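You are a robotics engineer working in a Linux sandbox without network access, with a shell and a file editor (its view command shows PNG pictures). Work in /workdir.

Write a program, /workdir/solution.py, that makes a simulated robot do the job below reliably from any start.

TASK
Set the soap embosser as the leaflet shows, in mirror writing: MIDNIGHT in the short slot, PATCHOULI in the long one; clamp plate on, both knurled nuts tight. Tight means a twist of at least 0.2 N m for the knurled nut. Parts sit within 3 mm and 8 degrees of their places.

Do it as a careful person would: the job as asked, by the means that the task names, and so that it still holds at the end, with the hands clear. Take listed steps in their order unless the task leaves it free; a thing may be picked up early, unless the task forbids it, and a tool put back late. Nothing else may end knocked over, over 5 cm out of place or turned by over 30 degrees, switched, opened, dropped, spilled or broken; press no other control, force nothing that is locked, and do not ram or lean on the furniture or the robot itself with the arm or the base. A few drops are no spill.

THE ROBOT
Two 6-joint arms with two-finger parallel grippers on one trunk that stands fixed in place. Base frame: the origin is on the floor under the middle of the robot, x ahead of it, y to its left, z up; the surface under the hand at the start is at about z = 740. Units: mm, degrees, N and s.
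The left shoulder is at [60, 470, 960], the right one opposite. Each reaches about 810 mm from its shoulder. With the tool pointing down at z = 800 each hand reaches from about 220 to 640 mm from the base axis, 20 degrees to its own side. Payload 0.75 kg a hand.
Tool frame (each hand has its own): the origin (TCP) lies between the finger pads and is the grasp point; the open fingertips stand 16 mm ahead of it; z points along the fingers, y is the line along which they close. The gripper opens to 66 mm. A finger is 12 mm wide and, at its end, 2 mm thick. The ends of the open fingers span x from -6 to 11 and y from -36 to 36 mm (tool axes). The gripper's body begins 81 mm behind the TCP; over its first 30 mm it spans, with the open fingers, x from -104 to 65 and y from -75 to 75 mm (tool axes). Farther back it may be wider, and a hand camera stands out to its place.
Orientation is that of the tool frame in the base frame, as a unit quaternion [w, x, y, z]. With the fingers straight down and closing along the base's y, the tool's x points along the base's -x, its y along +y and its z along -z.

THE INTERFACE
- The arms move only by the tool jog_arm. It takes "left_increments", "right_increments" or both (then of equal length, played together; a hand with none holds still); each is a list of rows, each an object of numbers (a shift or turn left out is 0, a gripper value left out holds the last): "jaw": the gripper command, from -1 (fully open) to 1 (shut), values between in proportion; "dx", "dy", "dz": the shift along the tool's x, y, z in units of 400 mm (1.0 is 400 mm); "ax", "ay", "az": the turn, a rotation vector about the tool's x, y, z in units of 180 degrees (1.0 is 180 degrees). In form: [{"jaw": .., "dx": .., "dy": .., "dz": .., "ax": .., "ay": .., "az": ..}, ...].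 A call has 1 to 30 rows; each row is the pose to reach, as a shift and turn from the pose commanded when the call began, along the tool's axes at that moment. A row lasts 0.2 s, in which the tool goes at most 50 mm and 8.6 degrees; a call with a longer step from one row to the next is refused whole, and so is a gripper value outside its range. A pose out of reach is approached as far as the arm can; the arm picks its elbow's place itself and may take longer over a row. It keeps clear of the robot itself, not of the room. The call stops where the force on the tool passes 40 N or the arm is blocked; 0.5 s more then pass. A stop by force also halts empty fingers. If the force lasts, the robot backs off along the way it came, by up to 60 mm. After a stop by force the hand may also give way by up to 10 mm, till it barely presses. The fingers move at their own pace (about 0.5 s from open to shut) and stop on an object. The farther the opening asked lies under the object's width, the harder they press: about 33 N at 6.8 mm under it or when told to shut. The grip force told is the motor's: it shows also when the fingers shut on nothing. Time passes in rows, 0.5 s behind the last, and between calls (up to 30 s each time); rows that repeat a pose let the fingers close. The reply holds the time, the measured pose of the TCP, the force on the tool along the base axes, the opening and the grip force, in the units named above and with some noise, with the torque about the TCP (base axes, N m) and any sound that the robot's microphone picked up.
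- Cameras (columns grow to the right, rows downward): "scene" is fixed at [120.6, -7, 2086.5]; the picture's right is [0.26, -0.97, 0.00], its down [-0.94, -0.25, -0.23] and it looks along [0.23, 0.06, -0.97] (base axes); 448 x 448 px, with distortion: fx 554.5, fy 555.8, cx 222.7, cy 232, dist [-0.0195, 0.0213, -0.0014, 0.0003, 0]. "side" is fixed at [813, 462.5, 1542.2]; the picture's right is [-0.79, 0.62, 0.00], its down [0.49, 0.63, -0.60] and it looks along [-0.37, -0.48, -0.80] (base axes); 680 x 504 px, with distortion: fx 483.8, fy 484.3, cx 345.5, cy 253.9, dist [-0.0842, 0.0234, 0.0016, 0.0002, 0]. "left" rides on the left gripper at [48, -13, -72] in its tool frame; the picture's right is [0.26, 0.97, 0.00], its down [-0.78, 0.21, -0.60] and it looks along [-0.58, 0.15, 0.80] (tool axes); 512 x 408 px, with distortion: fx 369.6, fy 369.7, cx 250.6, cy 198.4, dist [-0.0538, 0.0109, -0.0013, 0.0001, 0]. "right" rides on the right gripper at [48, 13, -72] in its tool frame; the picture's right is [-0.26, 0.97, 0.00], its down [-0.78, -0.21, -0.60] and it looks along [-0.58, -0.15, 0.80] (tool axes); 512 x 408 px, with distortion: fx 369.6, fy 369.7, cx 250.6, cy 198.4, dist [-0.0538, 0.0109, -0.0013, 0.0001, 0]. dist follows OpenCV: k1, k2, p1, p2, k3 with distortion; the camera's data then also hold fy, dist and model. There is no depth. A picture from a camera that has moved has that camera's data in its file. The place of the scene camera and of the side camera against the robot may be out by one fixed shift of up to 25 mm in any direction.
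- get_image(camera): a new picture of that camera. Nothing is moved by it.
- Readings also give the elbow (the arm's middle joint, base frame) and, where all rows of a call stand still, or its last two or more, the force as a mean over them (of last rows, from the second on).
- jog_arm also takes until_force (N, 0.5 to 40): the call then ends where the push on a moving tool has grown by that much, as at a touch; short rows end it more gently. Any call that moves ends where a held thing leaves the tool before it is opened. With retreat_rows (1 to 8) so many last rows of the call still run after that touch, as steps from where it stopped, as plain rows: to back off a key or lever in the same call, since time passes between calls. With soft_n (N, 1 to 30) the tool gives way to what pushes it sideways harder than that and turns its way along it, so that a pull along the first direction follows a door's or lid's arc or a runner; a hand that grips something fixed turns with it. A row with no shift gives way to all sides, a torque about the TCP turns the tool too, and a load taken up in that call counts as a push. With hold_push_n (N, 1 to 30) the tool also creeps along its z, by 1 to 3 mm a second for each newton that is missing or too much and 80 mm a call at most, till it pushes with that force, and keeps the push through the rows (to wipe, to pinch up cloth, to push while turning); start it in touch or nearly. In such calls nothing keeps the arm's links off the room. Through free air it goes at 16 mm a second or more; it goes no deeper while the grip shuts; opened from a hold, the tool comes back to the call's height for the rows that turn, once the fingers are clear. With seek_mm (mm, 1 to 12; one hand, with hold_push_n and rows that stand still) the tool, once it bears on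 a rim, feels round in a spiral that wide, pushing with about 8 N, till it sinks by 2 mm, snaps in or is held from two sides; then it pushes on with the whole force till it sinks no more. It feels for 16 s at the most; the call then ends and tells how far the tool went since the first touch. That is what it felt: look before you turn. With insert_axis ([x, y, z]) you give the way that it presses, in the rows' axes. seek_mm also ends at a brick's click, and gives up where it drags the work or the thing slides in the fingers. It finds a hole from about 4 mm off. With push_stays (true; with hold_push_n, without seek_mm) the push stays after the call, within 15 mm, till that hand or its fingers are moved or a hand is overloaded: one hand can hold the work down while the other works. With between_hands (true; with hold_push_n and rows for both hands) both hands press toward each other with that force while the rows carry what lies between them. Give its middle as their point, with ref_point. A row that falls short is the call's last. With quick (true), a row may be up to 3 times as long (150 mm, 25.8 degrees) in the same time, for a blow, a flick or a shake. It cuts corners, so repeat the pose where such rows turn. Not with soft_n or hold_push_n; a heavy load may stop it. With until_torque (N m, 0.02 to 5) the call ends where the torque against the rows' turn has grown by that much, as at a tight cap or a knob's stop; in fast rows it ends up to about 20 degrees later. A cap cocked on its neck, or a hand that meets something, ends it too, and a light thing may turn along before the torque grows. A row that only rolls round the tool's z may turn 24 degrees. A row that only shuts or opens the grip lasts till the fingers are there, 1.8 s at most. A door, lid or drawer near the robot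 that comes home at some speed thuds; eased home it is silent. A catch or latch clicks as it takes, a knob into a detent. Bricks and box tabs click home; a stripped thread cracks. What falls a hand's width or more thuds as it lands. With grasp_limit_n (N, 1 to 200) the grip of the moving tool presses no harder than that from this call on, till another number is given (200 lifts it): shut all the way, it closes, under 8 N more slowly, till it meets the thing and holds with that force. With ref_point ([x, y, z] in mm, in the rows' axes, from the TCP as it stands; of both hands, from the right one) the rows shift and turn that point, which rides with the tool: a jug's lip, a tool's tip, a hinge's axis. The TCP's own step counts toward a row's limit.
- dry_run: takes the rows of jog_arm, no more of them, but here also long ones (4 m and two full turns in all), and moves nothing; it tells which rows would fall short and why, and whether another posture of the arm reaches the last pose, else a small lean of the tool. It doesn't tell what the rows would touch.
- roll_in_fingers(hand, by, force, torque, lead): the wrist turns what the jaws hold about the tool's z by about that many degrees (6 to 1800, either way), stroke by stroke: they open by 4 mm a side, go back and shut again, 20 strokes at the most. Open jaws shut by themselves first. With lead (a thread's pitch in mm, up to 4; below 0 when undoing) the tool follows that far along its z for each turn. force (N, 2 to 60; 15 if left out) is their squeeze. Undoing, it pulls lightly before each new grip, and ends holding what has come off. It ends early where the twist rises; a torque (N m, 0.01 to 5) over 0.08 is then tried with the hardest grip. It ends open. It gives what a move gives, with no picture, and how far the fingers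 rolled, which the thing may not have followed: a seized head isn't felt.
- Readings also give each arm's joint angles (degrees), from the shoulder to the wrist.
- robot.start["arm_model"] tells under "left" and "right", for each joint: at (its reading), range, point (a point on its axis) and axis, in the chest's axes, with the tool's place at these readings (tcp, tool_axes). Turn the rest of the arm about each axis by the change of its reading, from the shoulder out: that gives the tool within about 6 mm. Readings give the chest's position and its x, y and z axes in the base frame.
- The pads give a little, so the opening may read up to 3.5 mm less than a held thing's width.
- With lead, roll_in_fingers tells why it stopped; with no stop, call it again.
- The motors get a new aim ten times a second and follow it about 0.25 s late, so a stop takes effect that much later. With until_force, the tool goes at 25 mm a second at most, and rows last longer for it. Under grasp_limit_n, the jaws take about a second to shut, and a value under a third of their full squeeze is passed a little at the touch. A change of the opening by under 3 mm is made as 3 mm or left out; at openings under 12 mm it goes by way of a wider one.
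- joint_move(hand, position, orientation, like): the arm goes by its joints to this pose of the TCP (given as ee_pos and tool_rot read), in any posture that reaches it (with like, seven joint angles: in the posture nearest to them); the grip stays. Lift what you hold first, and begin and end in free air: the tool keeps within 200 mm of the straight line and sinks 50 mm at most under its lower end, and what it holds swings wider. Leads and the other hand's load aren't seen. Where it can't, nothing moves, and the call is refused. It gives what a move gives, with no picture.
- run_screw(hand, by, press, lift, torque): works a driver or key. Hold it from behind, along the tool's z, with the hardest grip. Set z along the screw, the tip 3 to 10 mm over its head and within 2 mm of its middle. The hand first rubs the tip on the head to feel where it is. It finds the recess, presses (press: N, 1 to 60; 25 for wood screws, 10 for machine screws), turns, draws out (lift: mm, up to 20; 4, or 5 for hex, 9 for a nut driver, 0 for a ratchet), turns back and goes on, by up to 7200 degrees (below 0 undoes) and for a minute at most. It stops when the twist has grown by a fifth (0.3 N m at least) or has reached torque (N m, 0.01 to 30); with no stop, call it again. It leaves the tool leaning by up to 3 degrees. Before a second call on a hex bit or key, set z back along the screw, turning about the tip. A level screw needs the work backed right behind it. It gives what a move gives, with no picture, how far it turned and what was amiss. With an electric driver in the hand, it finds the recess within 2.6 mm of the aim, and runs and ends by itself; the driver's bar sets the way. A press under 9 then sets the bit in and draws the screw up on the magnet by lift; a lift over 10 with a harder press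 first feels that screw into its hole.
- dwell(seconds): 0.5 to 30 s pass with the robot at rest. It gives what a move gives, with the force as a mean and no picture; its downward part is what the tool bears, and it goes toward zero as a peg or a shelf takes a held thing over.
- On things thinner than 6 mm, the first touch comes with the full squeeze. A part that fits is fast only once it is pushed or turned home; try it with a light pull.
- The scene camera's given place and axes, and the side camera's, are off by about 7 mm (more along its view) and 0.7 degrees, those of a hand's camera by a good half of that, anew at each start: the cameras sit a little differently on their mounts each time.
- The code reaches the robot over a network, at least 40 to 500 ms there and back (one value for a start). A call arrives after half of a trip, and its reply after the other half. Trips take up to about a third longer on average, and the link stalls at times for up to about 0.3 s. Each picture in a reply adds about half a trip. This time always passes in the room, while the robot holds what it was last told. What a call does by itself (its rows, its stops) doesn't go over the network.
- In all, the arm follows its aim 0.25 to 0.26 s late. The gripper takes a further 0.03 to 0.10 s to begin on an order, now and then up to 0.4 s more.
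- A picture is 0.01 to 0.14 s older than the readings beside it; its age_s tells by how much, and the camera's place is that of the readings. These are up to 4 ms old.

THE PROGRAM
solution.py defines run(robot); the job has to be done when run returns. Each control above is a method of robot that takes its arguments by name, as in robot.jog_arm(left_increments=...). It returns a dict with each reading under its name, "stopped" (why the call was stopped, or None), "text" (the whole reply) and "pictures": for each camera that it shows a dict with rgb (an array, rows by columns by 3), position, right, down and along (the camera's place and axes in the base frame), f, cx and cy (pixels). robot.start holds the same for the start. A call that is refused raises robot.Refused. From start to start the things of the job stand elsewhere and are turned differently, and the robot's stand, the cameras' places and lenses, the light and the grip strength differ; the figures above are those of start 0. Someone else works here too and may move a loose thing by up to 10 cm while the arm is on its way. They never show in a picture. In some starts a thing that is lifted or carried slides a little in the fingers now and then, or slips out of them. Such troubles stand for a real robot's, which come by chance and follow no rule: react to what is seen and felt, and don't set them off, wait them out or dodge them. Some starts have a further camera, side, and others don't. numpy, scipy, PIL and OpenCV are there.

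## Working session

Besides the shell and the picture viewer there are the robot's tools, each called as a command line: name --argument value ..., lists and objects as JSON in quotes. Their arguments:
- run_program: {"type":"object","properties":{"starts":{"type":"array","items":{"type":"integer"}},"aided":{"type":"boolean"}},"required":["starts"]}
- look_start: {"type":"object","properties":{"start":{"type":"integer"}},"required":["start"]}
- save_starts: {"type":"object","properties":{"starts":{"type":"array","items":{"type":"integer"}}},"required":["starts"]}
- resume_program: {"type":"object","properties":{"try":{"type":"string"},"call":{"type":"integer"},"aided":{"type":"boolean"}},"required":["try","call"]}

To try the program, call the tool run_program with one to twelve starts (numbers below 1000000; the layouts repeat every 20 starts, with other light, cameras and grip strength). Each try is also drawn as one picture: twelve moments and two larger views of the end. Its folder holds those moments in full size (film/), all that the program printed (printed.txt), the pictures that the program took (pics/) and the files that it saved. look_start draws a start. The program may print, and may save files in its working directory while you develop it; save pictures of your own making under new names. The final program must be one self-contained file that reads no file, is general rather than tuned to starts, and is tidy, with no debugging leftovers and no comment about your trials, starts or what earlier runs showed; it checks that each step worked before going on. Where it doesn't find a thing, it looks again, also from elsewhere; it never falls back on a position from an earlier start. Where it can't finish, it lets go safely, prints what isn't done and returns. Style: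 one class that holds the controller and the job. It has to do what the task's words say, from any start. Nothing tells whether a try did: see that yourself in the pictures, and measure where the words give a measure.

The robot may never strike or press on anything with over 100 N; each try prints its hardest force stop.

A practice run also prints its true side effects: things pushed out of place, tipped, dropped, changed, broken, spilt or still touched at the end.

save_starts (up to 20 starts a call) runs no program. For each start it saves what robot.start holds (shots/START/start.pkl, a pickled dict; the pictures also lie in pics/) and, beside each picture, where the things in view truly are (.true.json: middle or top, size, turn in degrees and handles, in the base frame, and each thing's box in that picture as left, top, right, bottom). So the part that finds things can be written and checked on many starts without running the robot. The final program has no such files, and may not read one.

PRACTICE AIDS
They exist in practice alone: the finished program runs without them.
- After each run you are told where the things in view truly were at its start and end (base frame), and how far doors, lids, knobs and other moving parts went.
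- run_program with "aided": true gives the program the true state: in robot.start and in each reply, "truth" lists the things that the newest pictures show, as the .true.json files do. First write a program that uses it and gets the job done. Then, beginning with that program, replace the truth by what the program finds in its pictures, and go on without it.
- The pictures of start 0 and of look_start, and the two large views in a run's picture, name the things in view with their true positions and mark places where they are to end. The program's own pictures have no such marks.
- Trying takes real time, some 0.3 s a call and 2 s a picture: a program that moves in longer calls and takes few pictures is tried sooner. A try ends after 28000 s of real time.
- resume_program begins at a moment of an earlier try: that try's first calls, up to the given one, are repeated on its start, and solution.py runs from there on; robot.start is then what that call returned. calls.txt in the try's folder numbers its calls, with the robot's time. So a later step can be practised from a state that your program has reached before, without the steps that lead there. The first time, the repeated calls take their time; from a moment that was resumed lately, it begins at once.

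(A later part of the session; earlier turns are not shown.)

View /workdir/v/a.png

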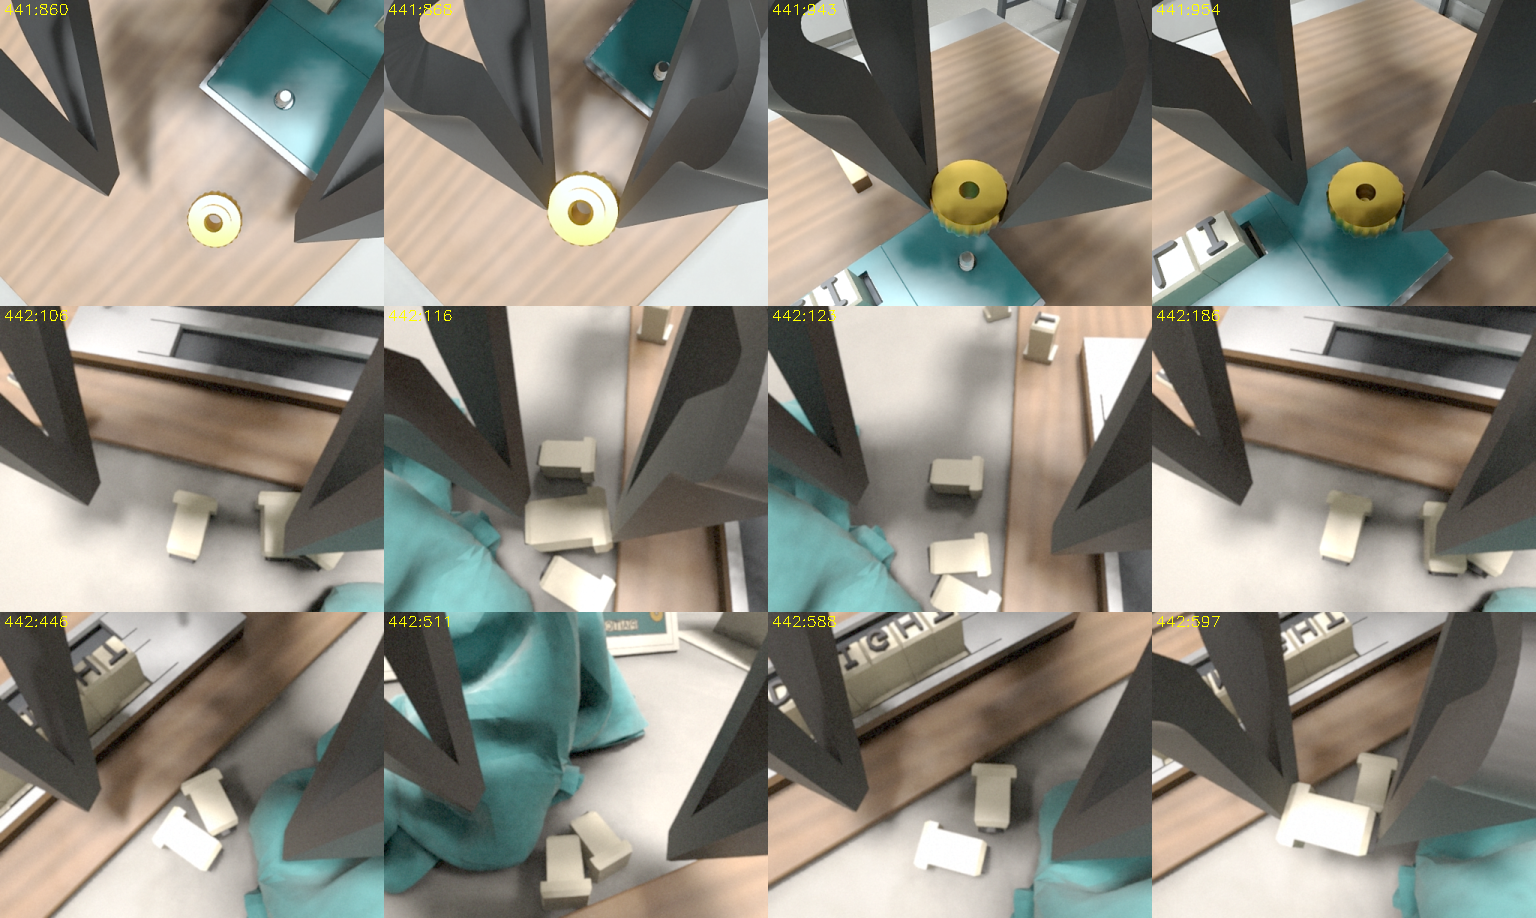

